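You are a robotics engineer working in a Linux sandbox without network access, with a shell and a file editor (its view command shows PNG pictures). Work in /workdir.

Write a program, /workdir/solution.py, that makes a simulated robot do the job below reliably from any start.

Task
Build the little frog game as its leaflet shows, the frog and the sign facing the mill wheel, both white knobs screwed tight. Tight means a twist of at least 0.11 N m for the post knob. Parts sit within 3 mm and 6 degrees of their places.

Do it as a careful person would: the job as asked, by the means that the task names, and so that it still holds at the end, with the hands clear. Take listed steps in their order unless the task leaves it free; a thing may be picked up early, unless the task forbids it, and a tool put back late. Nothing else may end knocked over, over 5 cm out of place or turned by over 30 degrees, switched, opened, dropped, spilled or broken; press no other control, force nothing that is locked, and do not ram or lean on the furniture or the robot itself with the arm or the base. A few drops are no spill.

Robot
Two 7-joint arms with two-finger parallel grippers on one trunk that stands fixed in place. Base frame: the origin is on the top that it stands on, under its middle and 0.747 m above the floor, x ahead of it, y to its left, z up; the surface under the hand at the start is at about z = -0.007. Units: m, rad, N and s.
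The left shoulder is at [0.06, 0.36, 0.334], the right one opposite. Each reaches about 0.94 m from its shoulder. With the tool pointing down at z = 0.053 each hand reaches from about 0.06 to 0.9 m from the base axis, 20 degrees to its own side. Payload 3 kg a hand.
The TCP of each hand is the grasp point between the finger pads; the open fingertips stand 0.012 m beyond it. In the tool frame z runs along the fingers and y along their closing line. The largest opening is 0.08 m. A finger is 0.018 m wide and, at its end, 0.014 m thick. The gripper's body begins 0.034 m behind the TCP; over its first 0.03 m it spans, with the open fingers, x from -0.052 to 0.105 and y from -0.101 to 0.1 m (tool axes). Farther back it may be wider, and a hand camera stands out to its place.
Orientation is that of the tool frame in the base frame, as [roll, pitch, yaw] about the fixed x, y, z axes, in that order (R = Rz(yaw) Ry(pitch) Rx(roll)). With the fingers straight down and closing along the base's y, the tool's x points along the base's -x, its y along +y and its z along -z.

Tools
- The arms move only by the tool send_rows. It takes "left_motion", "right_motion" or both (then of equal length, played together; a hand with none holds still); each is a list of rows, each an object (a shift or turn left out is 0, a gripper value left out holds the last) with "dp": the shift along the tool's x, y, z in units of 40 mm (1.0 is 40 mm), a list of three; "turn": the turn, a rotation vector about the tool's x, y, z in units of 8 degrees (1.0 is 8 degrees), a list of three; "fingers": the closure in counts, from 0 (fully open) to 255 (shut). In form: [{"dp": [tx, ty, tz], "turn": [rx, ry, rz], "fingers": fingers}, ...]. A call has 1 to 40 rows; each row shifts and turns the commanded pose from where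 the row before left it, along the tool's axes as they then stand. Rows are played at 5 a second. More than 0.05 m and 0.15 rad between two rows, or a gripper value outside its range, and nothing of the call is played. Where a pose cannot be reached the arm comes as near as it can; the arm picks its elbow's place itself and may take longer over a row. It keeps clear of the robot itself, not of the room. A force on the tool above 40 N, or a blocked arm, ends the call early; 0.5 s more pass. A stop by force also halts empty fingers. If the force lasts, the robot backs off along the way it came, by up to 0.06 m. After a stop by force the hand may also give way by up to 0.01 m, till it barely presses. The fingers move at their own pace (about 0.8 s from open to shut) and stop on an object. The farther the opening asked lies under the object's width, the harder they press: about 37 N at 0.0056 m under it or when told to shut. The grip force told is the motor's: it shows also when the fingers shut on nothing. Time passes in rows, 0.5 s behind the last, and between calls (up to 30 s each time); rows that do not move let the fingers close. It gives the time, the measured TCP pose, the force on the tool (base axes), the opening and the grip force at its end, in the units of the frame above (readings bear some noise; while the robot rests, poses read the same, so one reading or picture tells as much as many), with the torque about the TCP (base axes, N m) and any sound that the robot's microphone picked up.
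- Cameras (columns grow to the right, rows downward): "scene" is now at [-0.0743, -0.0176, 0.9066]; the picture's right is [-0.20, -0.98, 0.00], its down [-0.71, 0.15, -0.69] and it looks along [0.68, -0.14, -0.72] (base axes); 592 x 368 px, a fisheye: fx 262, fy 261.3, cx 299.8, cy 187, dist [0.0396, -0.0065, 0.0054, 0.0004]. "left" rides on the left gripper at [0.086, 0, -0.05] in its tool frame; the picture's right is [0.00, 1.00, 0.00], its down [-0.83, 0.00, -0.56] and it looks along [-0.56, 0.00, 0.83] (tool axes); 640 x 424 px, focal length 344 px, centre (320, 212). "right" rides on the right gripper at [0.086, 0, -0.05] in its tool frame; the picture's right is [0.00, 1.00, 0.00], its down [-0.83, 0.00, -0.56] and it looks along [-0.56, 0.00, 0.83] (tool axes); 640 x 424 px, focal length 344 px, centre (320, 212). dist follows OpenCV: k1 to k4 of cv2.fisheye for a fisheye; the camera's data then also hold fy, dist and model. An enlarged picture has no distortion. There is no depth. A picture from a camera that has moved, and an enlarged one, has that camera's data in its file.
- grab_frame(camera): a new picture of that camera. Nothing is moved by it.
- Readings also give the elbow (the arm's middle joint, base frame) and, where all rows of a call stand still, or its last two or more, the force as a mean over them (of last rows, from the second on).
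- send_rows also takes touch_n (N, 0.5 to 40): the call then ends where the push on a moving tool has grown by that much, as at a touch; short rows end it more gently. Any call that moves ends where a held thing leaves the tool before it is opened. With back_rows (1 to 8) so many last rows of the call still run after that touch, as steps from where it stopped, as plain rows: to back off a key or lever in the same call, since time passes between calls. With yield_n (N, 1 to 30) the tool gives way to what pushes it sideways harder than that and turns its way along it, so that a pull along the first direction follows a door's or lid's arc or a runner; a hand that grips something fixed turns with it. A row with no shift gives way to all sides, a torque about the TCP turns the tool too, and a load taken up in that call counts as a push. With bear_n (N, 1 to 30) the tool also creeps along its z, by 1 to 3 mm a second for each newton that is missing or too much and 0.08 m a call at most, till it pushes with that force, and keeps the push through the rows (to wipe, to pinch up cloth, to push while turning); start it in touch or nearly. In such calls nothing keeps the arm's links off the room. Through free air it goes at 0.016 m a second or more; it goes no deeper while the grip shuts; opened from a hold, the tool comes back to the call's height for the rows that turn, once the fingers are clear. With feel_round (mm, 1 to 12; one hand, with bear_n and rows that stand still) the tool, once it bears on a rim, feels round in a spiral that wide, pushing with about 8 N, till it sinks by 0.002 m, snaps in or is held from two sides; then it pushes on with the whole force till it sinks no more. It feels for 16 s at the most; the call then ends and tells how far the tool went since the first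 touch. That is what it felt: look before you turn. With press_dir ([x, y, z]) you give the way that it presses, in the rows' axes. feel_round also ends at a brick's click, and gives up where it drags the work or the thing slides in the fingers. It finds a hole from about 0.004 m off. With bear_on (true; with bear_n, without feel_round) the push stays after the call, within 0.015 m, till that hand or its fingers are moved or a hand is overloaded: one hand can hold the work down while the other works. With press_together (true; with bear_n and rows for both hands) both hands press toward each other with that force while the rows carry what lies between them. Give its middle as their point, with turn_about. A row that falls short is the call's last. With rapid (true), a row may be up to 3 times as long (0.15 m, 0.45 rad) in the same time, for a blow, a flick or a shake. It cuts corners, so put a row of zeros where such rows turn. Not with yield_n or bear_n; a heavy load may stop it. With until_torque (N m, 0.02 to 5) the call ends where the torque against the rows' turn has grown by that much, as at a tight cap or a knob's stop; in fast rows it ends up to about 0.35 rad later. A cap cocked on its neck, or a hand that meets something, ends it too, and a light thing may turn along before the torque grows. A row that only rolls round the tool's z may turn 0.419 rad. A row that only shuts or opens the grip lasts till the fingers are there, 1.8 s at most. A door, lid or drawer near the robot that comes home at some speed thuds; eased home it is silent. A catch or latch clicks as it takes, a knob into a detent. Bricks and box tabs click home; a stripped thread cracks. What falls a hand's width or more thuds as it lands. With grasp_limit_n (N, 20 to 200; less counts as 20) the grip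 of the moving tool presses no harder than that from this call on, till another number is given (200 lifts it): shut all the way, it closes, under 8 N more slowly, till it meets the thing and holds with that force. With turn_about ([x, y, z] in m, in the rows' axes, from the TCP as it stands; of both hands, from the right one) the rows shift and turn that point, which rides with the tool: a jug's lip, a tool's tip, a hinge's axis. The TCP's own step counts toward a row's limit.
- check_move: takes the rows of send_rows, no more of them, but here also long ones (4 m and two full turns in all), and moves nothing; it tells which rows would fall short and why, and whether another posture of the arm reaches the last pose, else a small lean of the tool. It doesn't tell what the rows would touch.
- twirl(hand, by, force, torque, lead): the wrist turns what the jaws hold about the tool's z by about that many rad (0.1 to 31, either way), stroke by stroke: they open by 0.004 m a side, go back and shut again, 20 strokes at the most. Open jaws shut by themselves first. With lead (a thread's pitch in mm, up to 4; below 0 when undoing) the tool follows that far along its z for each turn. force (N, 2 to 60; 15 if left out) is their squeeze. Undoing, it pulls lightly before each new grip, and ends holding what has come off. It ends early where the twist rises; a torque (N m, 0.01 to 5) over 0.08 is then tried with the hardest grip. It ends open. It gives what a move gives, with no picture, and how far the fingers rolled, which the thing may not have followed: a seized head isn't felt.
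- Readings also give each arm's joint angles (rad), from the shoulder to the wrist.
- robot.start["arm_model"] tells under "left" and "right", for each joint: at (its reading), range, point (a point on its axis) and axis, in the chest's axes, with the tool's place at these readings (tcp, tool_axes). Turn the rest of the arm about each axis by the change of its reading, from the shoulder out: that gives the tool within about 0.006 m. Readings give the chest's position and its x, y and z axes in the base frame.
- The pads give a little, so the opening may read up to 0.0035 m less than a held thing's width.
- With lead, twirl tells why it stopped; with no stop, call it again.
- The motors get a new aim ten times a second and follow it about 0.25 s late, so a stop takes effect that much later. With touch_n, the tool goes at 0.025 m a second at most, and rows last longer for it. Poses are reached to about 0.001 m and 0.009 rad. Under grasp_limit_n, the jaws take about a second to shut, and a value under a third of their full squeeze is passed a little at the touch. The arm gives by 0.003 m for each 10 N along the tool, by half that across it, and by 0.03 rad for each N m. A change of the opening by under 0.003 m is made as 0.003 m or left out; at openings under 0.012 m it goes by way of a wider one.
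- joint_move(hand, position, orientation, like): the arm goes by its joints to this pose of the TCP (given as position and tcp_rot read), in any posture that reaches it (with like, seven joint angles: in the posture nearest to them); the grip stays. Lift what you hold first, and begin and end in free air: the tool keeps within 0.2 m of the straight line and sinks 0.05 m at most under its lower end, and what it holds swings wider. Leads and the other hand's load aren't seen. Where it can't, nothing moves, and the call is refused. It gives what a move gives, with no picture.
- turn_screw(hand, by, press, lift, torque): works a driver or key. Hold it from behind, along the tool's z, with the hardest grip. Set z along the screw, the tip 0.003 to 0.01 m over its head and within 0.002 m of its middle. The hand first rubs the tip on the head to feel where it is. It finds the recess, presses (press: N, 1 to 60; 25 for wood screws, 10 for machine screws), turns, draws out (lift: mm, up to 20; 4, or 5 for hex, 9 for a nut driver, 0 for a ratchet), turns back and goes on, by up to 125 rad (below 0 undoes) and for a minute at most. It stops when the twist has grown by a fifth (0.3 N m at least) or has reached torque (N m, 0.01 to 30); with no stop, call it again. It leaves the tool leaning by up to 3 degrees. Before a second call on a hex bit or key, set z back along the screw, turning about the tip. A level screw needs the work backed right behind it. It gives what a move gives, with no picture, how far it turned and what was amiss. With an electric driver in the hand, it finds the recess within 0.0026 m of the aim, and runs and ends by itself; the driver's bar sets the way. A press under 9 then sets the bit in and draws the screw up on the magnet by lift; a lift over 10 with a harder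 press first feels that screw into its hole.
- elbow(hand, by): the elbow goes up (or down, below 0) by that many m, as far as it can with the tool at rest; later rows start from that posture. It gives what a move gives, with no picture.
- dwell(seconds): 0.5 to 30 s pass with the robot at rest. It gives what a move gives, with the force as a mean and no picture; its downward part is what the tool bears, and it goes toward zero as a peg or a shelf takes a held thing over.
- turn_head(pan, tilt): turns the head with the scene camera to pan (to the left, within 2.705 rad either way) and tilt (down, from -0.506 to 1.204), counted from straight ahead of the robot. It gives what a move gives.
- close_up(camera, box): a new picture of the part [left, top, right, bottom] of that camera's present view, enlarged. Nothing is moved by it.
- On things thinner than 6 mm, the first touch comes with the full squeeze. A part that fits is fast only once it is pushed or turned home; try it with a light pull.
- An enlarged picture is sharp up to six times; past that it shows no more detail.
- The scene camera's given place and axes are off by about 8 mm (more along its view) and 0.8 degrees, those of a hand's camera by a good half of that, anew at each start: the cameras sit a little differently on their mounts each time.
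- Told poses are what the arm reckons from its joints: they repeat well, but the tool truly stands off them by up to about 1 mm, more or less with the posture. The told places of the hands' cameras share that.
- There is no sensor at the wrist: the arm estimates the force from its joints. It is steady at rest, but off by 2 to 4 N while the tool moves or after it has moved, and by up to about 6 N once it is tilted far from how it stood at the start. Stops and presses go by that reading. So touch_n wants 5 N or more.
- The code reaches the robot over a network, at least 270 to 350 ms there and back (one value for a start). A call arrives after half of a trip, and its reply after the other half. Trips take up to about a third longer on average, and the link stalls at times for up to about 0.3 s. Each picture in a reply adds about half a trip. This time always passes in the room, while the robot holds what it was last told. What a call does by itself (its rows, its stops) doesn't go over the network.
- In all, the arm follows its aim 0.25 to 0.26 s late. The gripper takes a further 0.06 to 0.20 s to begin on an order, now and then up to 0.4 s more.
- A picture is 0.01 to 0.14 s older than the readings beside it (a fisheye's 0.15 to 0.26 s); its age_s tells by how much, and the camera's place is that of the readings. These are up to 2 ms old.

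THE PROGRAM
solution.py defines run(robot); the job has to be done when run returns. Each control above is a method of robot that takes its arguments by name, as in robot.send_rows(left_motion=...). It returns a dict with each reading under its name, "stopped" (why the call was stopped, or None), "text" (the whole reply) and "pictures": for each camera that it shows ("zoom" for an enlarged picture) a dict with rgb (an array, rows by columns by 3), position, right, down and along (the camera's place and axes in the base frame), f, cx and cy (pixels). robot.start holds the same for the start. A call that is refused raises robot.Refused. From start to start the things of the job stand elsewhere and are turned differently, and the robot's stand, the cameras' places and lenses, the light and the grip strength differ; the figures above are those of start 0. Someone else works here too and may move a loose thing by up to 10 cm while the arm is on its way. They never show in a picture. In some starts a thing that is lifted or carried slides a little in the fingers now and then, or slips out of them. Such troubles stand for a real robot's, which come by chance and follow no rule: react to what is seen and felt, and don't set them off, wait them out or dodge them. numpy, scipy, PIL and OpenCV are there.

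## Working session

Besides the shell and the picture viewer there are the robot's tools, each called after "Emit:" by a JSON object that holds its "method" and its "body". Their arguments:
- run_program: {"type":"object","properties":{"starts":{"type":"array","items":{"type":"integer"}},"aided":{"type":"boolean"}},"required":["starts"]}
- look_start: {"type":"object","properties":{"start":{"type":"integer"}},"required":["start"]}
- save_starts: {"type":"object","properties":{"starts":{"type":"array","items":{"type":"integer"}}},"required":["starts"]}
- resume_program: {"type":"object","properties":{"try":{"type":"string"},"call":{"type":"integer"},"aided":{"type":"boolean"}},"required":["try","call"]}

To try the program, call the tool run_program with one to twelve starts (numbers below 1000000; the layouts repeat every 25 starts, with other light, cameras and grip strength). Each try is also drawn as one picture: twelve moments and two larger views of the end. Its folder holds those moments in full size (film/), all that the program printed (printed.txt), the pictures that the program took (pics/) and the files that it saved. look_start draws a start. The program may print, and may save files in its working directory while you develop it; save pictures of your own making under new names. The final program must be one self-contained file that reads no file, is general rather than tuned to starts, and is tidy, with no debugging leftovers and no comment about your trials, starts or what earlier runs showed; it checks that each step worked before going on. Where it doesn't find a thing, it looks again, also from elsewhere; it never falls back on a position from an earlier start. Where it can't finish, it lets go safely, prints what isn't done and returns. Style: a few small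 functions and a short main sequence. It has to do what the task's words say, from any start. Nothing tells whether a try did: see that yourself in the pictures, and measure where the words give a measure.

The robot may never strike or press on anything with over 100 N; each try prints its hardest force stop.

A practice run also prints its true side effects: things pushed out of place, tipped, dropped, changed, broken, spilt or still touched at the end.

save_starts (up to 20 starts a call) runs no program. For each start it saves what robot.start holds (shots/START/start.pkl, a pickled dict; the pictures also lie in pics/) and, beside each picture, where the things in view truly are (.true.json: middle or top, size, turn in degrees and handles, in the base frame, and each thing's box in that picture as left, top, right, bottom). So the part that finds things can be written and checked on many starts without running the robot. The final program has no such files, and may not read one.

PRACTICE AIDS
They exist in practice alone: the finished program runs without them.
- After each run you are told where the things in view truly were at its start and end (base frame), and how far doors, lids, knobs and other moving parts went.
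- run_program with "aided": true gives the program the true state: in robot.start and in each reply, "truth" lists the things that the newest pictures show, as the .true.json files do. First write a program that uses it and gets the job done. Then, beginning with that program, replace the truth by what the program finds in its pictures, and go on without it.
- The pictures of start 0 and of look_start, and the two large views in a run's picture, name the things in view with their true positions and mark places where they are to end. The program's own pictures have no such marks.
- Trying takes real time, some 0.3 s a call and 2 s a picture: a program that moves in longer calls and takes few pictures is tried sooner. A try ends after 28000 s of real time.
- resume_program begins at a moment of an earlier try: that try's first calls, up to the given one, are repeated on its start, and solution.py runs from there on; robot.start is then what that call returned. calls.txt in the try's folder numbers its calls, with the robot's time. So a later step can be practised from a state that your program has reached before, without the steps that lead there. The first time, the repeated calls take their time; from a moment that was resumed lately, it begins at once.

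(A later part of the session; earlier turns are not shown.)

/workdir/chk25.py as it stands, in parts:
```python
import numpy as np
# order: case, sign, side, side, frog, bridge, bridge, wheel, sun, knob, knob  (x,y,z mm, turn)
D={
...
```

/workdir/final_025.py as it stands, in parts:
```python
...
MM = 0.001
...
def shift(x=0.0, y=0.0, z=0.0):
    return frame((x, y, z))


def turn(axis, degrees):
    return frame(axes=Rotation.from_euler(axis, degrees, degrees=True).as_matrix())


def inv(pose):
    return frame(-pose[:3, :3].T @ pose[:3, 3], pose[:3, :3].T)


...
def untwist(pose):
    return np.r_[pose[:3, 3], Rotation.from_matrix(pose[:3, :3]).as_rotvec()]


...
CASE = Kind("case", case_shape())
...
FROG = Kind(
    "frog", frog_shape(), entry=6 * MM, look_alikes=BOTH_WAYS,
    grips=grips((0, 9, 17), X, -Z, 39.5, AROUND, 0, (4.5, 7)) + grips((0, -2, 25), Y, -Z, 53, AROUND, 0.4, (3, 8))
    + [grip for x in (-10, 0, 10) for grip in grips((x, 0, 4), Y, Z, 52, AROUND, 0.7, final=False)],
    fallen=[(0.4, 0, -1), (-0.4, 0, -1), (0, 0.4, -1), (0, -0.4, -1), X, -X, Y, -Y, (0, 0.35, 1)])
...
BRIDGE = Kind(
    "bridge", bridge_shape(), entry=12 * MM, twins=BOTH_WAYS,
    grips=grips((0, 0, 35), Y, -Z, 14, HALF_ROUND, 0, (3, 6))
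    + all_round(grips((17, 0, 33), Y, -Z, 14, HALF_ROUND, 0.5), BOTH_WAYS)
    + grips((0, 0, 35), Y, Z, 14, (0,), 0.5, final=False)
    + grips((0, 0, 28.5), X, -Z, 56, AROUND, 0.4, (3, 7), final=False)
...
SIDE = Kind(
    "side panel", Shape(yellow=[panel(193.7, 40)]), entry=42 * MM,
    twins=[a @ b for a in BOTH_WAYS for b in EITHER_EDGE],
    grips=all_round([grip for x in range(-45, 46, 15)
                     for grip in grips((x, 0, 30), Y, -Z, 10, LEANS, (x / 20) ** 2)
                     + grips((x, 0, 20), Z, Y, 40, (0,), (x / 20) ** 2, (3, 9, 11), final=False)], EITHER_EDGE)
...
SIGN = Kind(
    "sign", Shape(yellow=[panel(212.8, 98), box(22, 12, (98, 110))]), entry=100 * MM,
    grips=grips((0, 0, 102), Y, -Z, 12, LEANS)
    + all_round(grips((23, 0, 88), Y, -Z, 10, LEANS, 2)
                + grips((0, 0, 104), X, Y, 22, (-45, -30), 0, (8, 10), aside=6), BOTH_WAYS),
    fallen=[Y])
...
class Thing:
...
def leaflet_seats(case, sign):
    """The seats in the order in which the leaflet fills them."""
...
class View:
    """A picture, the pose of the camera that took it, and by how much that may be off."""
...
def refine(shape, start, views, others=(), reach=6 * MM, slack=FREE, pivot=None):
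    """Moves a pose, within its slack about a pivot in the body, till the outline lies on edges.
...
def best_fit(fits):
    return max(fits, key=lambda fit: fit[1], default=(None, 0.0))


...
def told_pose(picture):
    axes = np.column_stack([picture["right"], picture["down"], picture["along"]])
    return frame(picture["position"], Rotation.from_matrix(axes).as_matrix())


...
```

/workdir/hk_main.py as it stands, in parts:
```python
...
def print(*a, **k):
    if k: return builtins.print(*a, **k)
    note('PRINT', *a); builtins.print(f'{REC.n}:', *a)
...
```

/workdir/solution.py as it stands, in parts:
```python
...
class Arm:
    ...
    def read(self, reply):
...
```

View /workdir/v/b100.png

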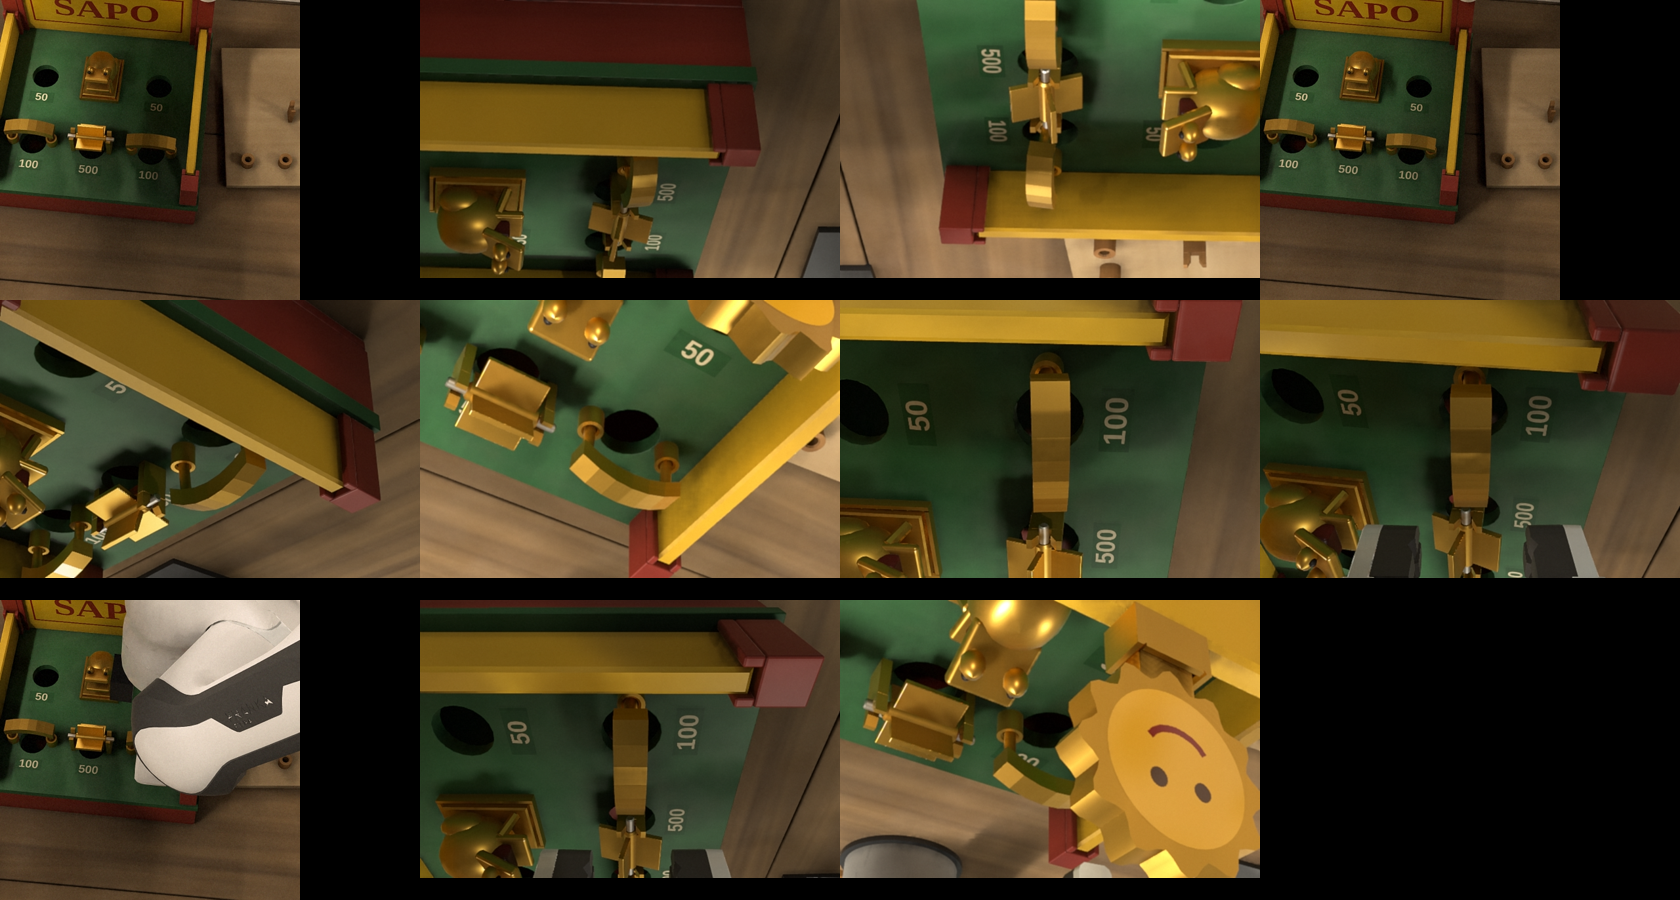

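```bash
cd /workdir && cat runs/025_start100/pics/678_zoom.json; echo; cat > t20.py <<'E'
import sys,glob,json,numpy as np
from PIL import Image
from final_025 import *
r='runs/025_start100'
calls=[l.split() for l in open(r+'/calls.txt')]
cu=[(int(c[0]),float(c[1])) for c in calls if len(c)>3 and c[3]=='close_up']
z=sorted(glob.glob(r+'/pics/*_zoom.png'))
case0=shift(0.375,0.091,0.081-0.0857)@turn('z',-92.6)
def load(f):
    j=json.load(open(f[:-3]+'json')); j['rgb']=np.array(Image.open(f).convert('RGB')); return View(j,told_pose(j),1e-6)
for (c,t),f in zip(cu,z):
    if c not in (575,576,577,584,585,586,626,628,654,655,656,668,669,670): continue
    v=load(f)
    sides=lambda cp:[(s.kind.shape,cp@s.place) for s in leaflet_seats(Thing(CASE,cp),Thing(SIGN,cp@shift(0,.108,.06))) if s.kind in(SIDE,FROG,SIGN)]
    cp,s=refine(CASE.shape,case0,[v],sides(case0),12*MM,(0.02,0.02,0.01,0.01,0.01,0.02))
    cp,s=refine(CASE.shape,cp,[v],sides(cp),3*MM,(0.02,0.02,0.01,0.01,0.01,0.02))
    g=cp@shift(.07,-.055,.06); best=[]
    for a in (-8,-4,0,4,8):
        best.append(refine(BRIDGE.shape,g@turn('x',a),[v],[(CASE.shape,cp)]+sides(cp),2*MM,(1e-3,7e-4,3e-4,.2,.01,.02),np.eye(4)))
    p,sb=best_fit(best); u=untwist(inv(g)@p)
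    print(c,t,'case %.2f bridge %.2f'%(s,sb),np.round(u[:3]/MM,1),np.round(np.degrees(u[3:]),1))
E
OMP_NUM_THREADS=1 python t20.py
```

```text
{"position": [0.2941, -0.0612, 0.2528], "right": [-0.9958, 0.0469, -0.0781], "down": [-0.0039, 0.8344, 0.5511], "along": [0.0911, 0.5491, -0.8308], "f": 722.5, "cx": 321.0, "cy": 325.3, "age_s": 0.041}
575 1349.6 case 0.32 bridge 0.32 [-0.  0.  0.] [ 5.6  0.  -0.1]
576 1350.2 case 0.84 bridge 0.76 [-0.1  0.   0. ] [6.1 0.  0.2]
577 1350.7 case 0.71 bridge 0.72 [0.  0.1 0. ] [ 6.1  0.  -0.1]
584 1362.6 case 0.33 bridge 0.39 [-0.  0.  0.] [ 4.9  0.  -0.1]
585 1363.1 case 0.80 bridge 0.92 [-0.5 -0.   0.1] [ 6.4 -0.  -0.1]
586 1363.6 case 0.83 bridge 0.91 [ 0.2 -0.   0. ] [ 6.4 -0.   0.2]
626 1405.4 case 0.70 bridge 0.91 [0.1 0.  0. ] [6.  0.  0.1]
628 1407.8 case 0.56 bridge 0.92 [-0. -0.  0.] [ 5.7 -0.   0.1]
654 1441.1 case 0.29 bridge 0.04 [-0.  0. -0.] [-11.4  -0.    0. ]
655 1441.6 case 0.72 bridge 0.90 [ 0. -0.  0.] [-0.5  0.  -0.1]
656 1442.1 case 0.63 bridge 0.75 [ 0.2 -0.1  0.1] [-0.  0. -0.]
668 1459.5 case 0.32 bridge 0.30 [-0.  0.  0.] [ 0.7  0.  -0.1]
669 1460.0 case 0.83 bridge 0.81 [-0.  0.  0.] [-0.1  0.   0. ]
670 1460.5 case 0.71 bridge 0.71 [-0.1  0.  -0. ] [-0.1 -0.  -0.1]
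```

```bash
cd /workdir && sed -i 's/if c not in (575.*continue/if not (150<c<575): continue/; s/^    print(c,t/    if s>0.55 and sb>0.6: print(c,t/' t20.py && OMP_NUM_THREADS=1 timeout 570 python t20.py | head -60
```

```text
166 300.1 case 0.81 bridge 0.93 [-0.1 -0.1  0. ] [-0.4  0.  -0. ]
167 300.6 case 0.65 bridge 0.88 [-0.   0.1  0. ] [-0.5  0.  -0.1]
178 330.9 case 0.86 bridge 0.79 [ 0.1 -0.  -0. ] [0.1 0.  0. ]
216 401.1 case 0.76 bridge 0.83 [ 0.2 -0.   0. ] [-0.1  0.  -0.1]
220 404.3 case 0.65 bridge 0.66 [-0.  -0.1  0. ] [-1.2 -0.  -0.1]
225 408.5 case 0.61 bridge 0.63 [ 0.  -0.1  0. ] [-1.4  0.   0. ]
231 415.0 case 0.76 bridge 0.84 [ 0.2 -0.1  0.1] [-0.3  0.  -0.1]
238 430.5 case 0.84 bridge 0.77 [ 0.1 -0.  -0. ] [-0.2  0.   0. ]
262 482.2 case 0.65 bridge 0.72 [-0. -0. -0.] [-0.1 -0.  -0.1]
266 485.8 case 0.60 bridge 0.76 [-0.1 -0.  -0. ] [ 0.  -0.  -0.1]
271 490.3 case 0.62 bridge 0.73 [-0.1 -0.  -0. ] [-0.1 -0.  -0.1]
276 499.8 case 0.84 bridge 0.93 [-0.  -0.   0.1] [-0.7  0.   0.1]
277 500.3 case 0.70 bridge 0.76 [-0.  0. -0.] [-0.1 -0.  -0.1]
284 515.3 case 0.84 bridge 0.77 [ 0.1 -0.  -0. ] [-0.2  0.   0.1]
316 575.2 case 0.86 bridge 0.80 [ 0.  0. -0.] [-0.3  0.   0.1]
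355 639.7 case 0.76 bridge 0.79 [-0.1  0.   0. ] [-0.2 -0.  -0.2]
363 653.6 case 0.83 bridge 0.82 [ 0.  0. -0.] [-0.4  0.   0.1]
386 691.5 case 0.55 bridge 0.71 [ 0.1 -0.   0. ] [-0.3  0.   0. ]
390 695.0 case 0.56 bridge 0.71 [0.1 0.  0. ] [-0.3  0.   0. ]
402 716.3 case 0.73 bridge 0.82 [-0.1 -0.   0. ] [-1.3 -0.  -0. ]
409 731.2 case 0.84 bridge 0.81 [ 0.1 -0.  -0. ] [-0.4  0.   0. ]
434 771.5 case 0.60 bridge 0.78 [ 0.  0. -0.] [-0.3 -0.  -0. ]
435 772.0 case 0.76 bridge 0.79 [0.1 0.  0. ] [-0.7 -0.  -0.1]
439 775.3 case 0.74 bridge 0.80 [0.1 0.1 0. ] [-0.1 -0.  -0.2]
444 779.5 case 0.76 bridge 0.72 [ 0. -0.  0.] [-0.7 -0.  -0.1]
450 788.4 case 0.80 bridge 0.69 [0. 0. 0.] [-0.3 -0.  -0.1]
457 802.9 case 0.86 bridge 0.83 [ 0.1 -0.  -0. ] [-0.3  0.   0.1]
477 850.2 case 0.70 bridge 0.89 [-0.4 -0.1  0.1] [ 0.3 -0.1  0.1]
481 853.4 case 0.70 bridge 0.86 [-0.2 -0.2  0.1] [-0.1 -0.   0.1]
486 857.7 case 0.70 bridge 0.86 [-0.3 -0.   0. ] [ 0.4 -0.  -0. ]
504 1059.8 case 0.83 bridge 0.83 [ 0.1 -0.  -0. ] [6.3 0.  0. ]
505 1060.3 case 0.69 bridge 0.91 [-0.4 -0.1  0. ] [ 6.7 -0.  -0. ]
513 1075.5 case 0.82 bridge 0.82 [ 0.1  0.  -0. ] [ 6.1  0.  -0. ]
564 1333.7 case 0.72 bridge 0.80 [ 0.3 -0.1  0. ] [6.2 0.1 0.1]
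570 1346.7 case 0.60 bridge 0.70 [-0. -0.  0.] [6.5 0.  0.2]
571 1347.2 case 0.67 bridge 0.69 [0. 0. 0.] [ 6.  0. -0.]
573 1348.5 case 0.76 bridge 0.73 [-0.1  0.   0. ] [6.2 0.  0.2]
574 1349.0 case 0.71 bridge 0.70 [-0.1  0.1 -0. ] [ 6.3 -0.  -0.1]
```

Emit:
{"method": "run_program", "body": {"starts": [104,107,108,109,110,111,114,115,117,119,123,124]}}

```text
start 104: the program ran to its end; ended at 1394 s after 598 calls; force stops 0; side effects: none; picture: runs/026_start104/film.png
truly, at the start (base frame, m): frog game case middle [0.361, 0.077, 0.077], turned -82.0 degrees; sign panel middle [0.381, 0.351, 0.056], turned -83.0 degrees; side panel middle [0.261, 0.337, 0.021], turned -83.0 degrees; side panel middle [0.321, 0.344, 0.021], turned -83.0 degrees; brass frog middle [0.474, -0.098, 0.025], turned 64.0 degrees; brass bridge middle [0.299, -0.197, 0.021], turned -66.0 degrees; brass bridge middle [0.315, -0.271, 0.021], turned 98.0 degrees; mill wheel middle [0.38, -0.199, 0.023], turned -75.0 degrees; brass sun middle [0.462, -0.233, 0.034], turned -75.0 degrees; post knob middle [0.36, -0.124, 0.017], turned -75.0 degrees; post knob middle [0.411, -0.292, 0.017], turned 139.0 degrees; pump piston leaflet middle [0.684, -0.158, 0.124], turned -83.0 degrees; figure board middle [0.385, -0.197, 0.011], turned -75.0 degrees; frog game leaflet middle [0.581, 0.387, 0.124], turned -87.0 degrees
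truly, at the end (base frame, m): frog game case middle [0.36, 0.077, 0.077], turned -82.0 degrees; sign panel middle [0.467, 0.093, 0.107], turned -82.0 degrees; side panel middle [0.378, -0.039, 0.072], turned -172.0 degrees; side panel middle [0.344, 0.194, 0.072], turned -172.0 degrees; brass frog middle [0.393, 0.082, 0.078], turned -81.0 degrees; brass bridge middle [0.316, -0.001, 0.072], turned -82.0 degrees; brass bridge middle [0.296, 0.138, 0.072], turned 98.0 degrees; mill wheel middle [0.306, 0.069, 0.074], turned -82.0 degrees; brass sun middle [0.467, 0.093, 0.183], turned -82.0 degrees; post knob middle [0.484, -0.024, 0.168], turned -67.0 degrees; post knob middle [0.45, 0.209, 0.168], turned -163.0 degrees
The frog game is built.

start 107: the program ran to its end; ended at 1409 s after 604 calls; force stops 0; side effects: none; picture: runs/026_start107/film.png
truly, at the start (base frame, m): frog game case middle [0.323, 0.101, 0.08], turned -87.0 degrees; sign panel middle [0.41, 0.368, 0.059], turned -91.0 degrees; side panel middle [0.29, 0.37, 0.024], turned -91.0 degrees; side panel middle [0.35, 0.369, 0.024], turned -91.0 degrees; brass frog middle [0.431, -0.147, 0.03], turned 173.0 degrees; brass bridge middle [0.276, -0.108, 0.024], turned -93.0 degrees; brass bridge middle [0.23, -0.249, 0.015], turned 73.0 degrees; mill wheel middle [0.338, -0.166, 0.026], turned -93.0 degrees; brass sun middle [0.406, -0.224, 0.037], turned -93.0 degrees; post knob middle [0.314, -0.099, 0.02], turned 84.0 degrees; post knob middle [0.351, -0.244, 0.02], turned 19.0 degrees; pump piston leaflet middle [0.643, -0.177, 0.127], turned -91.0 degrees; figure board middle [0.343, -0.166, 0.014], turned -93.0 degrees; frog game leaflet middle [0.623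, 0.423, 0.127], turned -97.0 degrees
truly, at the end (base frame, m): frog game case middle [0.322, 0.101, 0.08], turned -87.0 degrees; sign panel middle [0.43, 0.106, 0.11], turned -87.0 degrees; side panel middle [0.329, -0.016, 0.075], turned -177.0 degrees; side panel middle [0.317, 0.219, 0.075], turned -177.0 degrees; brass frog middle [0.355, 0.103, 0.081], turned -88.0 degrees; brass bridge middle [0.264, 0.169, 0.075], turned -87.0 degrees; brass bridge middle [0.271, 0.029, 0.075], turned 93.0 degrees; mill wheel middle [0.267, 0.098, 0.077], turned -87.0 degrees; brass sun middle [0.43, 0.107, 0.186], turned -87.0 degrees; post knob middle [0.425, 0.224, 0.171], turned 91.0 degrees; post knob middle [0.435, -0.012, 0.171], turned 52.0 degrees
The frog game is built.

start 108: the program ran to its end; ended at 1544 s after 710 calls; force stops 0; side effects: none; picture: runs/026_start108/film.png
truly, at the start (base frame, m): frog game case middle [0.355, 0.077, 0.078], turned -84.0 degrees; sign panel middle [0.418, 0.367, 0.056], turned -77.0 degrees; side panel middle [0.302, 0.34, 0.021], turned -77.0 degrees; side panel middle [0.36, 0.354, 0.021], turned -77.0 degrees; brass frog middle [0.503, -0.135, 0.024], turned 5.0 degrees; brass bridge middle [0.248, -0.207, -0.001], turned -42.0 degrees; brass bridge middle [0.507, -0.259, 0.013], turned -111.0 degrees; mill wheel middle [0.388, -0.181, 0.024], turned -84.0 degrees; brass sun middle [0.464, -0.228, 0.034], turned -84.0 degrees; post knob middle [0.347, -0.092, 0.017], turned 100.0 degrees; post knob middle [0.418, -0.296, 0.013], turned -32.0 degrees; figure board middle [0.394, -0.181, 0.011], turned -84.0 degrees; pump piston leaflet middle [0.697, -0.158, 0.125], turned -84.0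 degrees; frog game leaflet middle [0.634, 0.399, 0.125], turned -85.0 degrees
truly, at the end (base frame, m): frog game case middle [0.356, 0.077, 0.078], turned -84.0 degrees; sign panel middle [0.462, 0.09, 0.107], turned -84.0 degrees; side panel middle [0.368, -0.041, 0.072], turned -174.0 degrees; side panel middle [0.344, 0.194, 0.072], turned -174.0 degrees; brass frog middle [0.388, 0.081, 0.079], turned -85.0 degrees; brass bridge middle [0.293, 0.141, 0.073], turned 96.0 degrees; brass bridge middle [0.309, 0.001, 0.073], turned -84.0 degrees; mill wheel middle [0.301, 0.07, 0.075], turned -84.0 degrees; brass sun middle [0.463, 0.09, 0.183], turned -84.0 degrees; post knob middle [0.45, 0.206, 0.169], turned 122.0 degrees; post knob middle [0.476, -0.029, 0.169], turned 79.0 degrees
Trouble: the knob is not where it was seen.
The frog game is built.

start 109: the program ran to its end; ended at 1355 s after 589 calls; force stops 0; side effects: none; picture: runs/026_start109/film.png
truly, at the start (base frame, m): frog game case middle [0.342, 0.062, 0.078], turned -84.0 degrees; sign panel middle [0.412, 0.334, 0.057], turned -83.0 degrees; side panel middle [0.293, 0.32, 0.022], turned -83.0 degrees; side panel middle [0.353, 0.327, 0.022], turned -83.0 degrees; brass frog middle [0.463, -0.156, 0.028], turned 22.0 degrees; brass bridge middle [0.304, -0.148, 0.022], turned 177.0 degrees; brass bridge middle [0.295, -0.282, 0.022], turned -94.0 degrees; mill wheel middle [0.363, -0.232, 0.024], turned -94.0 degrees; brass sun middle [0.43, -0.291, 0.035], turned -94.0 degrees; post knob middle [0.369, -0.154, 0.018], turned -94.0 degrees; post knob middle [0.477, -0.29, 0.014], turned -74.0 degrees; figure board middle [0.369, -0.232, 0.012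], turned -94.0 degrees; pump piston leaflet middle [0.683, -0.173, 0.125], turned -84.0 degrees; frog game leaflet middle [0.579, 0.423, 0.125], turned -84.0 degrees
truly, at the end (base frame, m): frog game case middle [0.342, 0.061, 0.078], turned -84.0 degrees; sign panel middle [0.449, 0.072, 0.108], turned -84.0 degrees; side panel middle [0.355, -0.056, 0.073], turned -174.0 degrees; side panel middle [0.33, 0.179, 0.073], turned -174.0 degrees; brass frog middle [0.374, 0.064, 0.079], turned -83.0 degrees; brass bridge middle [0.294, -0.015, 0.073], turned -84.0 degrees; brass bridge middle [0.28, 0.124, 0.073], turned -84.0 degrees; mill wheel middle [0.287, 0.055, 0.075], turned -84.0 degrees; brass sun middle [0.45, 0.072, 0.184], turned -84.0 degrees; post knob middle [0.461, -0.045, 0.169], turned -103.0 degrees; post knob middle [0.437, 0.189, 0.169], turned 17.0 degrees; frog game leaflet middle [0.579, 0.423, 0.125], turned -84.0 degrees
The frog game is built.

start 110: the program ran to its end; ended at 1353 s after 594 calls; force stops 0; side effects: none; picture: runs/026_start110/film.png
truly, at the start (base frame, m): frog game case middle [0.341, -0.012, 0.083], turned -92.0 degrees; sign panel middle [0.418, 0.256, 0.062], turned -92.0 degrees; side panel middle [0.298, 0.259, 0.027], turned -92.0 degrees; side panel middle [0.358, 0.257, 0.027], turned -92.0 degrees; brass frog middle [0.453, -0.234, 0.033], turned -31.0 degrees; brass bridge middle [0.278, -0.205, 0.027], turned -169.0 degrees; brass bridge middle [0.242, -0.354, 0.023], turned 150.0 degrees; mill wheel middle [0.339, -0.299, 0.029], turned -98.0 degrees; brass sun middle [0.401, -0.364, 0.04], turned -98.0 degrees; post knob middle [0.339, -0.233, 0.023], turned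 -79.0 degrees; post knob middle [0.328, -0.377, 0.023], turned -98.0 degrees; pump piston leaflet middle [0.647, -0.291, 0.13], turned -92.0 degrees; figure board middle [0.345, -0.3, 0.017], turned -98.0 degrees; frog game leaflet middle [0.606, 0.281, 0.13], turned -92.0 degrees
truly, at the end (base frame, m): frog game case middle [0.341, -0.013, 0.083], turned -92.0 degrees; sign panel middle [0.449, -0.016, 0.113], turned -92.0 degrees; side panel middle [0.337, -0.131, 0.078], turned 178.0 degrees; side panel middle [0.344, 0.105, 0.078], turned 178.0 degrees; brass frog middle [0.373, -0.014, 0.084], turned -93.0 degrees; brass bridge middle [0.284, -0.081, 0.078], turned -92.0 degrees; brass bridge middle [0.288, 0.059, 0.078], turned -92.0 degrees; mill wheel middle [0.286, -0.011, 0.08], turned -92.0 degrees; brass sun middle [0.449, -0.016, 0.189], turned -92.0 degrees; post knob middle [0.445, -0.134, 0.174], turned -34.0 degrees; post knob middle [0.452, 0.102, 0.174], turned 58.0 degrees
The frog game is built.

start 111: the program ran to its end; ended at 1537 s after 711 calls; force stops 0; side effects: none; picture: runs/026_start111/film.png
truly, at the start (base frame, m): frog game case middle [0.321, 0.131, 0.076], turned -173.0 degrees; sign panel middle [0.367, 0.423, 0.054], turned -74.0 degrees; side panel middle [0.252, 0.391, 0.019], turned -74.0 degrees; side panel middle [0.309, 0.407, 0.019], turned -74.0 degrees; brass frog middle [0.465, -0.074, 0.024], turned -139.0 degrees; brass bridge middle [0.268, -0.076, 0.02], turned 104.0 degrees; brass bridge middle [0.29, -0.236, 0.011], turned -16.0 degrees; mill wheel middle [0.354, -0.119, 0.022], turned -83.0 degrees; brass sun middle [0.43, -0.166, 0.032], turned -83.0 degrees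; post knob middle [0.318, -0.037, 0.015], turned -173.0 degrees; post knob middle [0.399, -0.231, 0.012], turned 157.0 degrees; pump piston leaflet middle [0.662, -0.094, 0.123], turned -83.0 degrees; frog game leaflet middle [0.544, 0.417, 0.123], turned -86.0 degrees; figure board middle [0.359, -0.119, 0.009], turned -83.0 degrees
truly, at the end (base frame, m): frog game case middle [0.32, 0.128, 0.076], turned -174.0 degrees; sign panel middle [0.333, 0.021, 0.105], turned -173.0 degrees; side panel middle [0.203, 0.115, 0.07], turned 96.0 degrees; side panel middle [0.437, 0.142, 0.07], turned 96.0 degrees; brass frog middle [0.324, 0.096, 0.077], turned -174.0 degrees; brass bridge middle [0.244, 0.175, 0.071], turned -173.0 degrees; brass bridge middle [0.383, 0.191, 0.071], turned -174.0 degrees; mill wheel middle [0.314, 0.183, 0.073], turned 6.0 degrees; brass sun middle [0.333, 0.022, 0.181], turned -173.0 degrees; post knob middle [0.449, 0.034, 0.167], turned -106.0 degrees; post knob middle [0.215, 0.008, 0.167], turned -162.0 degrees; frog game leaflet middle [0.544, 0.417, 0.123], turned -86.0 degrees
Trouble: the sun has swung too far in the fingers.
Trouble: the fingers met something on their way to the knob.
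The frog game is built.

start 114: the program ran to its end; ended at 1415 s after 669 calls; force stops 0; side effects: none; picture: runs/026_start114/film.png
truly, at the start (base frame, m): frog game case middle [0.361, -0.026, 0.079], turned -80.0 degrees; sign panel middle [0.406, 0.256, 0.058], turned -83.0 degrees; side panel middle [0.287, 0.242, 0.023], turned -83.0 degrees; side panel middle [0.346, 0.249, 0.023], turned -83.0 degrees; brass frog middle [0.485, -0.265, 0.029], turned -94.0 degrees; brass bridge middle [0.345, -0.274, 0.023], turned 110.0 degrees; brass bridge middle [0.349, -0.366, 0.023], turned -94.0 degrees; mill wheel middle [0.418, -0.315, 0.025], turned -94.0 degrees; brass sun middle [0.484, -0.375, 0.036], turned -94.0 degrees; post knob middle [0.423, -0.238, 0.019], turned -94.0 degrees; post knob middle [0.39, -0.392, 0.019], turned 113.0 degrees; pump piston leaflet middle [0.713, -0.25, 0.126], turned -83.0 degrees; figure board middle [0.423, -0.316, 0.013], turned -94.0 degrees; frog game leaflet middle [0.59, 0.24, 0.126], turned -88.0 degrees
truly, at the end (base frame, m): frog game case middle [0.36, -0.026, 0.079], turned -81.0 degrees; sign panel middle [0.467, -0.008, 0.109], turned -81.0 degrees; side panel middle [0.381, -0.142, 0.074], turned -171.0 degrees; side panel middle [0.342, 0.09, 0.074], turned -171.0 degrees; brass frog middle [0.392, -0.021, 0.08], turned -81.0 degrees; brass bridge middle [0.318, -0.104, 0.074], turned 100.0 degrees; brass bridge middle [0.295, 0.034, 0.074], turned -80.0 degrees; mill wheel middle [0.307, -0.036, 0.076], turned -81.0 degrees; brass sun middle [0.467, -0.007, 0.185], turned -80.0 degrees; post knob middle [0.486, -0.125, 0.17], turned -61.0 degrees; post knob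 middle [0.448, 0.108, 0.17], turned -178.0 degrees
Trouble: the knob is not where it was seen.
The frog game is built.

start 115: the program ran to its end; ended at 1421 s after 696 calls; force stops 0; side effects: none; picture: runs/026_start115/film.png
truly, at the start (base frame, m): frog game case middle [0.305, 0.05, 0.08], turned 178.0 degrees; sign panel middle [0.436, 0.32, 0.058], turned -86.0 degrees; side panel middle [0.316, 0.312, 0.023], turned -86.0 degrees; side panel middle [0.376, 0.316, 0.023], turned -86.0 degrees; brass frog middle [0.423, -0.166, 0.03], turned -107.0 degrees; brass bridge middle [0.268, -0.156, 0.024], turned -89.0 degrees; brass bridge middle [0.252, -0.266, 0.024], turned 108.0 degrees; mill wheel middle [0.334, -0.21, 0.025], turned -89.0 degrees; brass sun middle [0.405, -0.263, 0.036], turned -89.0 degrees; post knob middle [0.31, -0.112, 0.019], turned 132.0 degrees; post knob middle [0.457, -0.256, 0.014], turned 35.0 degrees; pump piston leaflet middle [0.651, -0.224, 0.127], turned -90.0 degrees; frog game leaflet middle [0.609, 0.328, 0.127], turned -84.0 degrees; figure board middle [0.339, -0.209, 0.013], turned -89.0 degrees
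truly, at the end (base frame, m): frog game case middle [0.305, 0.05, 0.08], turned 178.0 degrees; sign panel middle [0.302, -0.058, 0.109], turned 178.0 degrees; side panel middle [0.187, 0.054, 0.074], turned -92.0 degrees; side panel middle [0.423, 0.047, 0.074], turned -92.0 degrees; brass frog middle [0.305, 0.017, 0.081], turned 178.0 degrees; brass bridge middle [0.237, 0.107, 0.075], turned -2.0 degrees; brass bridge middle [0.377, 0.102, 0.075], turned -2.0 degrees; mill wheel middle [0.307, 0.105, 0.076], turned -2.0 degrees; brass sun middle [0.302, -0.058, 0.185], turned -2.0 degrees; post knob middle [0.183, -0.054, 0.17], turned -164.0 degrees; post knob middle [0.419, -0.062, 0.17], turned 67.0 degrees
Trouble: the knob is not where it was seen.
The frog game is built.

start 117: the program ran to its end; ended at 1404 s after 615 calls; force stops 0; side effects: none; picture: runs/026_start117/film.png
truly, at the start (base frame, m): frog game case middle [0.36, 0.076, 0.078], turned -98.0 degrees; sign panel middle [0.489, 0.329, 0.056], turned -101.0 degrees; side panel middle [0.371, 0.352, 0.021], turned -101.0 degrees; side panel middle [0.43, 0.341, 0.021], turned -101.0 degrees; brass frog middle [0.455, -0.117, 0.028], turned 97.0 degrees; brass bridge middle [0.292, -0.125, 0.022], turned -97.0 degrees; brass bridge middle [0.242, -0.204, 0.017], turned 168.0 degrees; mill wheel middle [0.349, -0.188, 0.023], turned -97.0 degrees; brass sun middle [0.412, -0.251, 0.034], turned -97.0 degrees; post knob middle [0.36, -0.11, 0.017], turned -97.0 degrees; post knob middle [0.29, -0.296, 0.014], turned -14.0 degrees; pump piston leaflet middle [0.645, -0.227, 0.125], turned -97.0 degrees; frog game leaflet middle [0.676, 0.364, 0.125], turned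 -92.0 degrees; figure board middle [0.354, -0.188, 0.011], turned -97.0 degrees; panel rack middle [0.43, 0.341, 0.004], turned -101.0 degrees
truly, at the end (base frame, m): frog game case middle [0.359, 0.075, 0.078], turned -98.0 degrees; sign panel middle [0.466, 0.059, 0.107], turned -98.0 degrees; side panel middle [0.342, -0.042, 0.072], turned -8.0 degrees; side panel middle [0.378, 0.191, 0.072], turned -8.0 degrees; brass frog middle [0.392, 0.07, 0.079], turned -99.0 degrees; brass bridge middle [0.295, 0.013, 0.073], turned -99.0 degrees; brass bridge middle [0.315, 0.153, 0.073], turned 82.0 degrees; mill wheel middle [0.306, 0.083, 0.074], turned -98.0 degrees; brass sun middle [0.466, 0.059, 0.183], turned -99.0 degrees; post knob middle [0.449, -0.058, 0.168], turned -76.0 degrees; post knob middle [0.483, 0.176, 0.168], turned 3.0 degrees
The frog game is built.

start 119: the program ran to its end; ended at 1623 s after 630 calls; force stops 0; side effects: none; picture: runs/026_start119/film.png
truly, at the start (base frame, m): frog game case middle [0.345, -0.098, 0.076], turned -97.0 degrees; sign panel middle [0.433, 0.162, 0.054], turned -96.0 degrees; side panel middle [0.313, 0.174, 0.019], turned -96.0 degrees; side panel middle [0.373, 0.168, 0.019], turned -96.0 degrees; brass frog middle [0.412, -0.284, 0.026], turned 164.0 degrees; brass bridge middle [0.285, -0.249, 0.02], turned -6.0 degrees; mill wheel middle [0.335, -0.359, 0.021], turned -98.0 degrees; brass sun middle [0.396, -0.424, 0.032], turned -98.0 degrees; post knob middle [0.347, -0.282, 0.015], turned -98.0 degrees; post knob middle [0.353, -0.425, 0.015], turned 0.0 degrees; figure board middle [0.34, -0.36, 0.009], turned -98.0 degrees; frog game leaflet middle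 [0.647, 0.143, 0.123], turned -97.0 degrees; pump piston leaflet middle [0.619, -0.401, 0.123], turned -96.0 degrees; panel rack middle [0.373, 0.168, 0.002], turned -96.0 degrees
truly, at the end (base frame, m): frog game case middle [0.345, -0.098, 0.076], turned -97.0 degrees; sign panel middle [0.451, -0.111, 0.105], turned -97.0 degrees; side panel middle [0.33, -0.216, 0.07], turned 173.0 degrees; side panel middle [0.36, 0.018, 0.07], turned 173.0 degrees; brass frog middle [0.377, -0.102, 0.077], turned -98.0 degrees; brass bridge middle [0.299, -0.023, 0.071], turned -97.0 degrees; brass bridge middle [0.282, -0.161, 0.071], turned 83.0 degrees; mill wheel middle [0.291, -0.092, 0.072], turned -97.0 degrees; brass sun middle [0.451, -0.111, 0.181], turned -97.0 degrees; post knob middle [0.437, -0.229, 0.166], turned -123.0 degrees; post knob middle [0.466, 0.005, 0.166], turned -25.0 degrees
The frog game is built.

start 123: the program ran to its end; ended at 1356 s after 582 calls; force stops 0; side effects: none; picture: runs/026_start123/film.png
truly, at the start (base frame, m): frog game case middle [0.334, 0.053, 0.084], turned -82.0 degrees; sign panel middle [0.414, 0.329, 0.062], turned -86.0 degrees; side panel middle [0.294, 0.32, 0.027], turned -86.0 degrees; side panel middle [0.354, 0.325, 0.027], turned -86.0 degrees; brass frog middle [0.499, -0.139, 0.031], turned -128.0 degrees; brass bridge middle [0.323, -0.229, 0.028], turned -62.0 degrees; brass bridge middle [0.351, -0.316, 0.028], turned -44.0 degrees; mill wheel middle [0.394, -0.222, 0.029], turned -79.0 degrees; brass sun middle [0.474, -0.262, 0.04], turned -79.0 degrees; post knob middle [0.355, -0.139, 0.023], turned 106.0 degrees; post knob middle [0.409, -0.298, 0.023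], turned -79.0 degrees; frog game leaflet middle [0.574, 0.411, 0.131], turned -85.0 degrees; figure board middle [0.4, -0.221, 0.017], turned -79.0 degrees; pump piston leaflet middle [0.697, -0.191, 0.131], turned -86.0 degrees
truly, at the end (base frame, m): frog game case middle [0.334, 0.052, 0.084], turned -82.0 degrees; sign panel middle [0.441, 0.067, 0.113], turned -82.0 degrees; side panel middle [0.349, -0.065, 0.078], turned -172.0 degrees; side panel middle [0.319, 0.169, 0.078], turned -173.0 degrees; brass frog middle [0.366, 0.056, 0.085], turned -83.0 degrees; brass bridge middle [0.289, -0.025, 0.079], turned -82.0 degrees; brass bridge middle [0.27, 0.114, 0.079], turned -82.0 degrees; mill wheel middle [0.28, 0.045, 0.08], turned -82.0 degrees; brass sun middle [0.441, 0.067, 0.189], turned -82.0 degrees; post knob middle [0.425, 0.183, 0.174], turned 121.0 degrees; post knob middle [0.456, -0.051, 0.174], turned -51.0 degrees; frog game leaflet middle [0.574, 0.411, 0.131], turned -85.0 degrees
The frog game is built.

start 124: the program ran to its end; ended at 1436 s after 645 calls; force stops 0; side effects: none; picture: runs/026_start124/film.png
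truly, at the start (base frame, m): frog game case middle [0.347, 0.056, 0.079], turned -92.0 degrees; sign panel middle [0.441, 0.326, 0.057], turned -91.0 degrees; side panel middle [0.408, 0.32, 0.022], turned -92.0 degrees; side panel middle [0.381, 0.326, 0.022], turned -91.0 degrees; brass frog middle [0.456, -0.148, 0.027], turned -68.0 degrees; brass bridge middle [0.288, -0.157, 0.023], turned 67.0 degrees; brass bridge middle [0.272, -0.299, 0.023], turned 117.0 degrees; mill wheel middle [0.344, -0.239, 0.024], turned -88.0 degrees; brass sun middle [0.416, -0.291, 0.035], turned -88.0 degrees; post knob middle [0.341, -0.161, 0.018], turned -88.0 degrees; post knob middle [0.354, -0.294, 0.018], turned -91.0 degrees; frog game leaflet middle [0.638, 0.349, 0.126], turned -102.0 degrees; pump piston leaflet middle [0.651, -0.225, 0.126], turned -92.0 degrees; figure board middle [0.349, -0.238, 0.012], turned -88.0 degrees; panel rack middle [0.381, 0.326, 0.005], turned -91.0 degrees
truly, at the end (base frame, m): frog game case middle [0.347, 0.056, 0.079], turned -92.0 degrees; sign panel middle [0.455, 0.054, 0.108], turned -92.0 degrees; side panel middle [0.342, -0.062, 0.073], turned -2.0 degrees; side panel middle [0.352, 0.174, 0.073], turned 178.0 degrees; brass frog middle [0.38, 0.055, 0.08], turned -92.0 degrees; brass bridge middle [0.29, -0.012, 0.074], turned 88.0 degrees; brass bridge middle [0.295, 0.128, 0.074], turned 88.0 degrees; mill wheel middle [0.293, 0.057, 0.075], turned -92.0 degrees; brass sun middle [0.455, 0.054, 0.184], turned -92.0 degrees; post knob middle [0.451, -0.066, 0.169], turned -95.0 degrees; post knob middle [0.459, 0.17, 0.169], turned -38.0 degrees
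Trouble: the fingers met something on their way to the side panel.
The frog game is built.
```

```bash
cd /workdir && python - <<'E'
s=open('chk25.py').read()
new='''D={
104:"360 77 77 -82;467 93 107 -82;378 -39 72 -172;344 194 72 -172;393 82 78 -81;316 -1 72 -82;296 138 72 98;306 69 74 -82;467 93 183 -82;484 -24 168 0;450 209 168 0",
107:"322 101 80 -87;430 106 110 -87;329 -16 75 -177;317 219 75 -177;355 103 81 -88;264 169 75 -87;271 29 75 93;267 98 77 -87;430 107 186 -87;425 224 171 0;435 -12 171 0",
108:"356 77 78 -84;462 90 107 -84;368 -41 72 -174;344 194 72 -174;388 81 79 -85;293 141 73 96;309 1 73 -84;301 70 75 -84;463 90 183 -84;450 206 169 0;476 -29 169 0",
109:"342 61 78 -84;449 72 108 -84;355 -56 73 -174;330 179 73 -174;374 64 79 -83;294 -15 73 -84;280 124 73 -84;287 55 75 -84;450 72 184 -84;461 -45 169 0;437 189 169 0",
110:"341 -13 83 -92;449 -16 113 -92;337 -131 78 178;344 105 78 178;373 -14 84 -93;284 -81 78 -92;288 59 78 -92;286 -11 80 -92;449 -16 189 -92;445 -134 174 0;452 102 174 0",
111:"320 128 76 -174;333 21 105 -173;203 115 70 96;437 142 70 96;324 96 77 -174;244 175 71 -173;383 191 71 -174;314 183 73 6;333 22 181 -173;449 34 167 0;215 8 167 0",
114:"360 -26 79 -81;467 -8 109 -81;381 -142 74 -171;342 90 74 -171;392 -21 80 -81;318 -104 74 100;295 34 74 -80;307 -36 76 -81;467 -7 185 -80;486 -125 170 0;448 108 170 0",
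115:"305 50 80 178;302 -58 109 178;187 54 74 -92;423 47 74 -92;305 17 81 178;237 107 75 -2;377 102 75 -2;307 105 76 -2;302 -58 185 -2;183 -54 170 0;419 -62 170 0",
117:"359 75 78 -98;466 59 107 -98;342 -42 72 -8;378 191 72 -8;392 70 79 -99;295 13 73 -99;315 153 73 82;306 83 74 -98;466 59 183 -99;449 -58 168 0;483 176 168 0",
119:"345 -98 76 -97;451 -111 105 -97;330 -216 70 173;360 18 70 173;377 -102 77 -98;299 -23 71 -97;282 -161 71 83;291 -92 72 -97;451 -111 181 -97;437 -229 166 0;466 5 166 0",
123:"334 52 84 -82;441 67 113 -82;349 -65 78 -172;319 169 78 -173;366 56 85 -83;289 -25 79 -82;270 114 79 -82;280 45 80 -82;441 67 189 -82;425 183 174 0;456 -51 174 0",
124:"347 56 79 -92;455 54 108 -92;342 -62 73 -2;352 174 73 178;380 55 80 -92;290 -12 74 88;295 128 74 88;293 57 75 -92;455 54 184 -92;451 -66 169 0;459 170 169 0"}
'''
exec('import numpy as np\n'+new+s[s.index('N="sign'):])
E
for d in runs/026_*; do echo -n "$(grep -c twirl $d/calls.txt) "; done; echo; cmp solution.py runs/026_start124/solution.py && cmp solution.py runs/025_start100/solution.py && echo "same file"; grep -n "#" solution.py | cut -c1-130
python - <<'E'
import glob
from PIL import Image
ds=sorted(glob.glob('/workdir/runs/02[56]_*'))
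W=Image.new('RGB',(6*270,4*270))
for i,r in enumerate(ds):
    z=sorted(glob.glob(r+'/pics/*_zoom.png'),key=lambda f:int(f.split('/')[-1].split('_')[0]))
    im=Image.open(z[-31]); im.thumbnail((270,270)); W.paste(im,((i%6)*270,(i//6)*270))
W.save('/workdir/v/ends.png')
E
```

```text
104 worst place 1.9 mm (side), worst turn 1 deg
107 worst place 1.4 mm (knob), worst turn 1 deg
108 worst place 2.3 mm (sign), worst turn 1 deg
109 worst place 0.9 mm (frog), worst turn 1 deg
110 worst place 1.4 mm (knob), worst turn 1 deg
111 worst place 2.3 mm (sun), worst turn 1 deg
114 worst place 2.6 mm (side), worst turn 1 deg
115 worst place 1.2 mm (side), worst turn 0 deg
117 worst place 2.8 mm (side), worst turn 1 deg
119 worst place 1.4 mm (side), worst turn 1 deg
123 worst place 1.9 mm (knob), worst turn 1 deg
124 worst place 1.8 mm (sun), worst turn 0 deg
10 10 10 10 10 10 10 10 10 10 10 10 
same file
22:# ---------------------------------------------------------------- poses
91:# ---------------------------------------------------------------- shapes
268:# ---------------------------------------------------------------- kinds of things and their grips
433:# ---------------------------------------------------------------- matching outlines to pictures
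612:# ---------------------------------------------------------------- searching the table
694:# ---------------------------------------------------------------- cameras and arms
937:# ---------------------------------------------------------------- finding the case, adjusting the cameras
1028:# ---------------------------------------------------------------- finding the parts
1168:# ---------------------------------------------------------------- choosing grips and paths
1488:# ---------------------------------------------------------------- looking at a part closely
1597:# ---------------------------------------------------------------- taking and setting down
1757:# ---------------------------------------------------------------- filling the seats
```

View /workdir/v/ends.png

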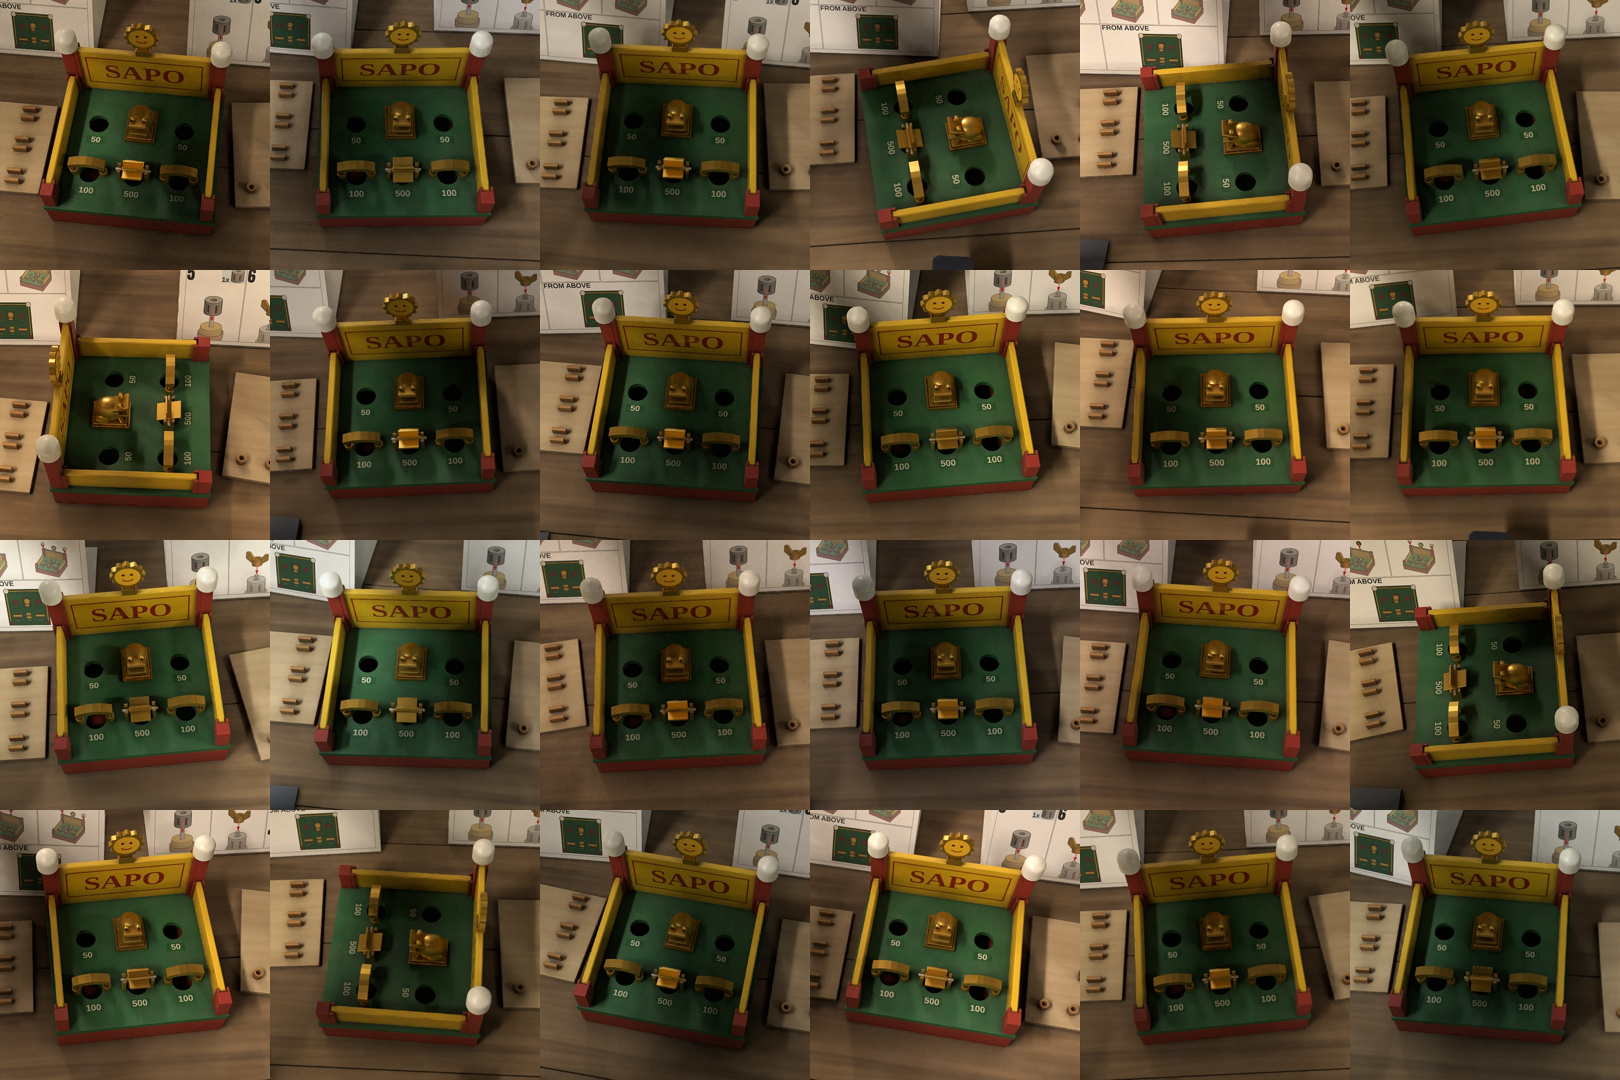

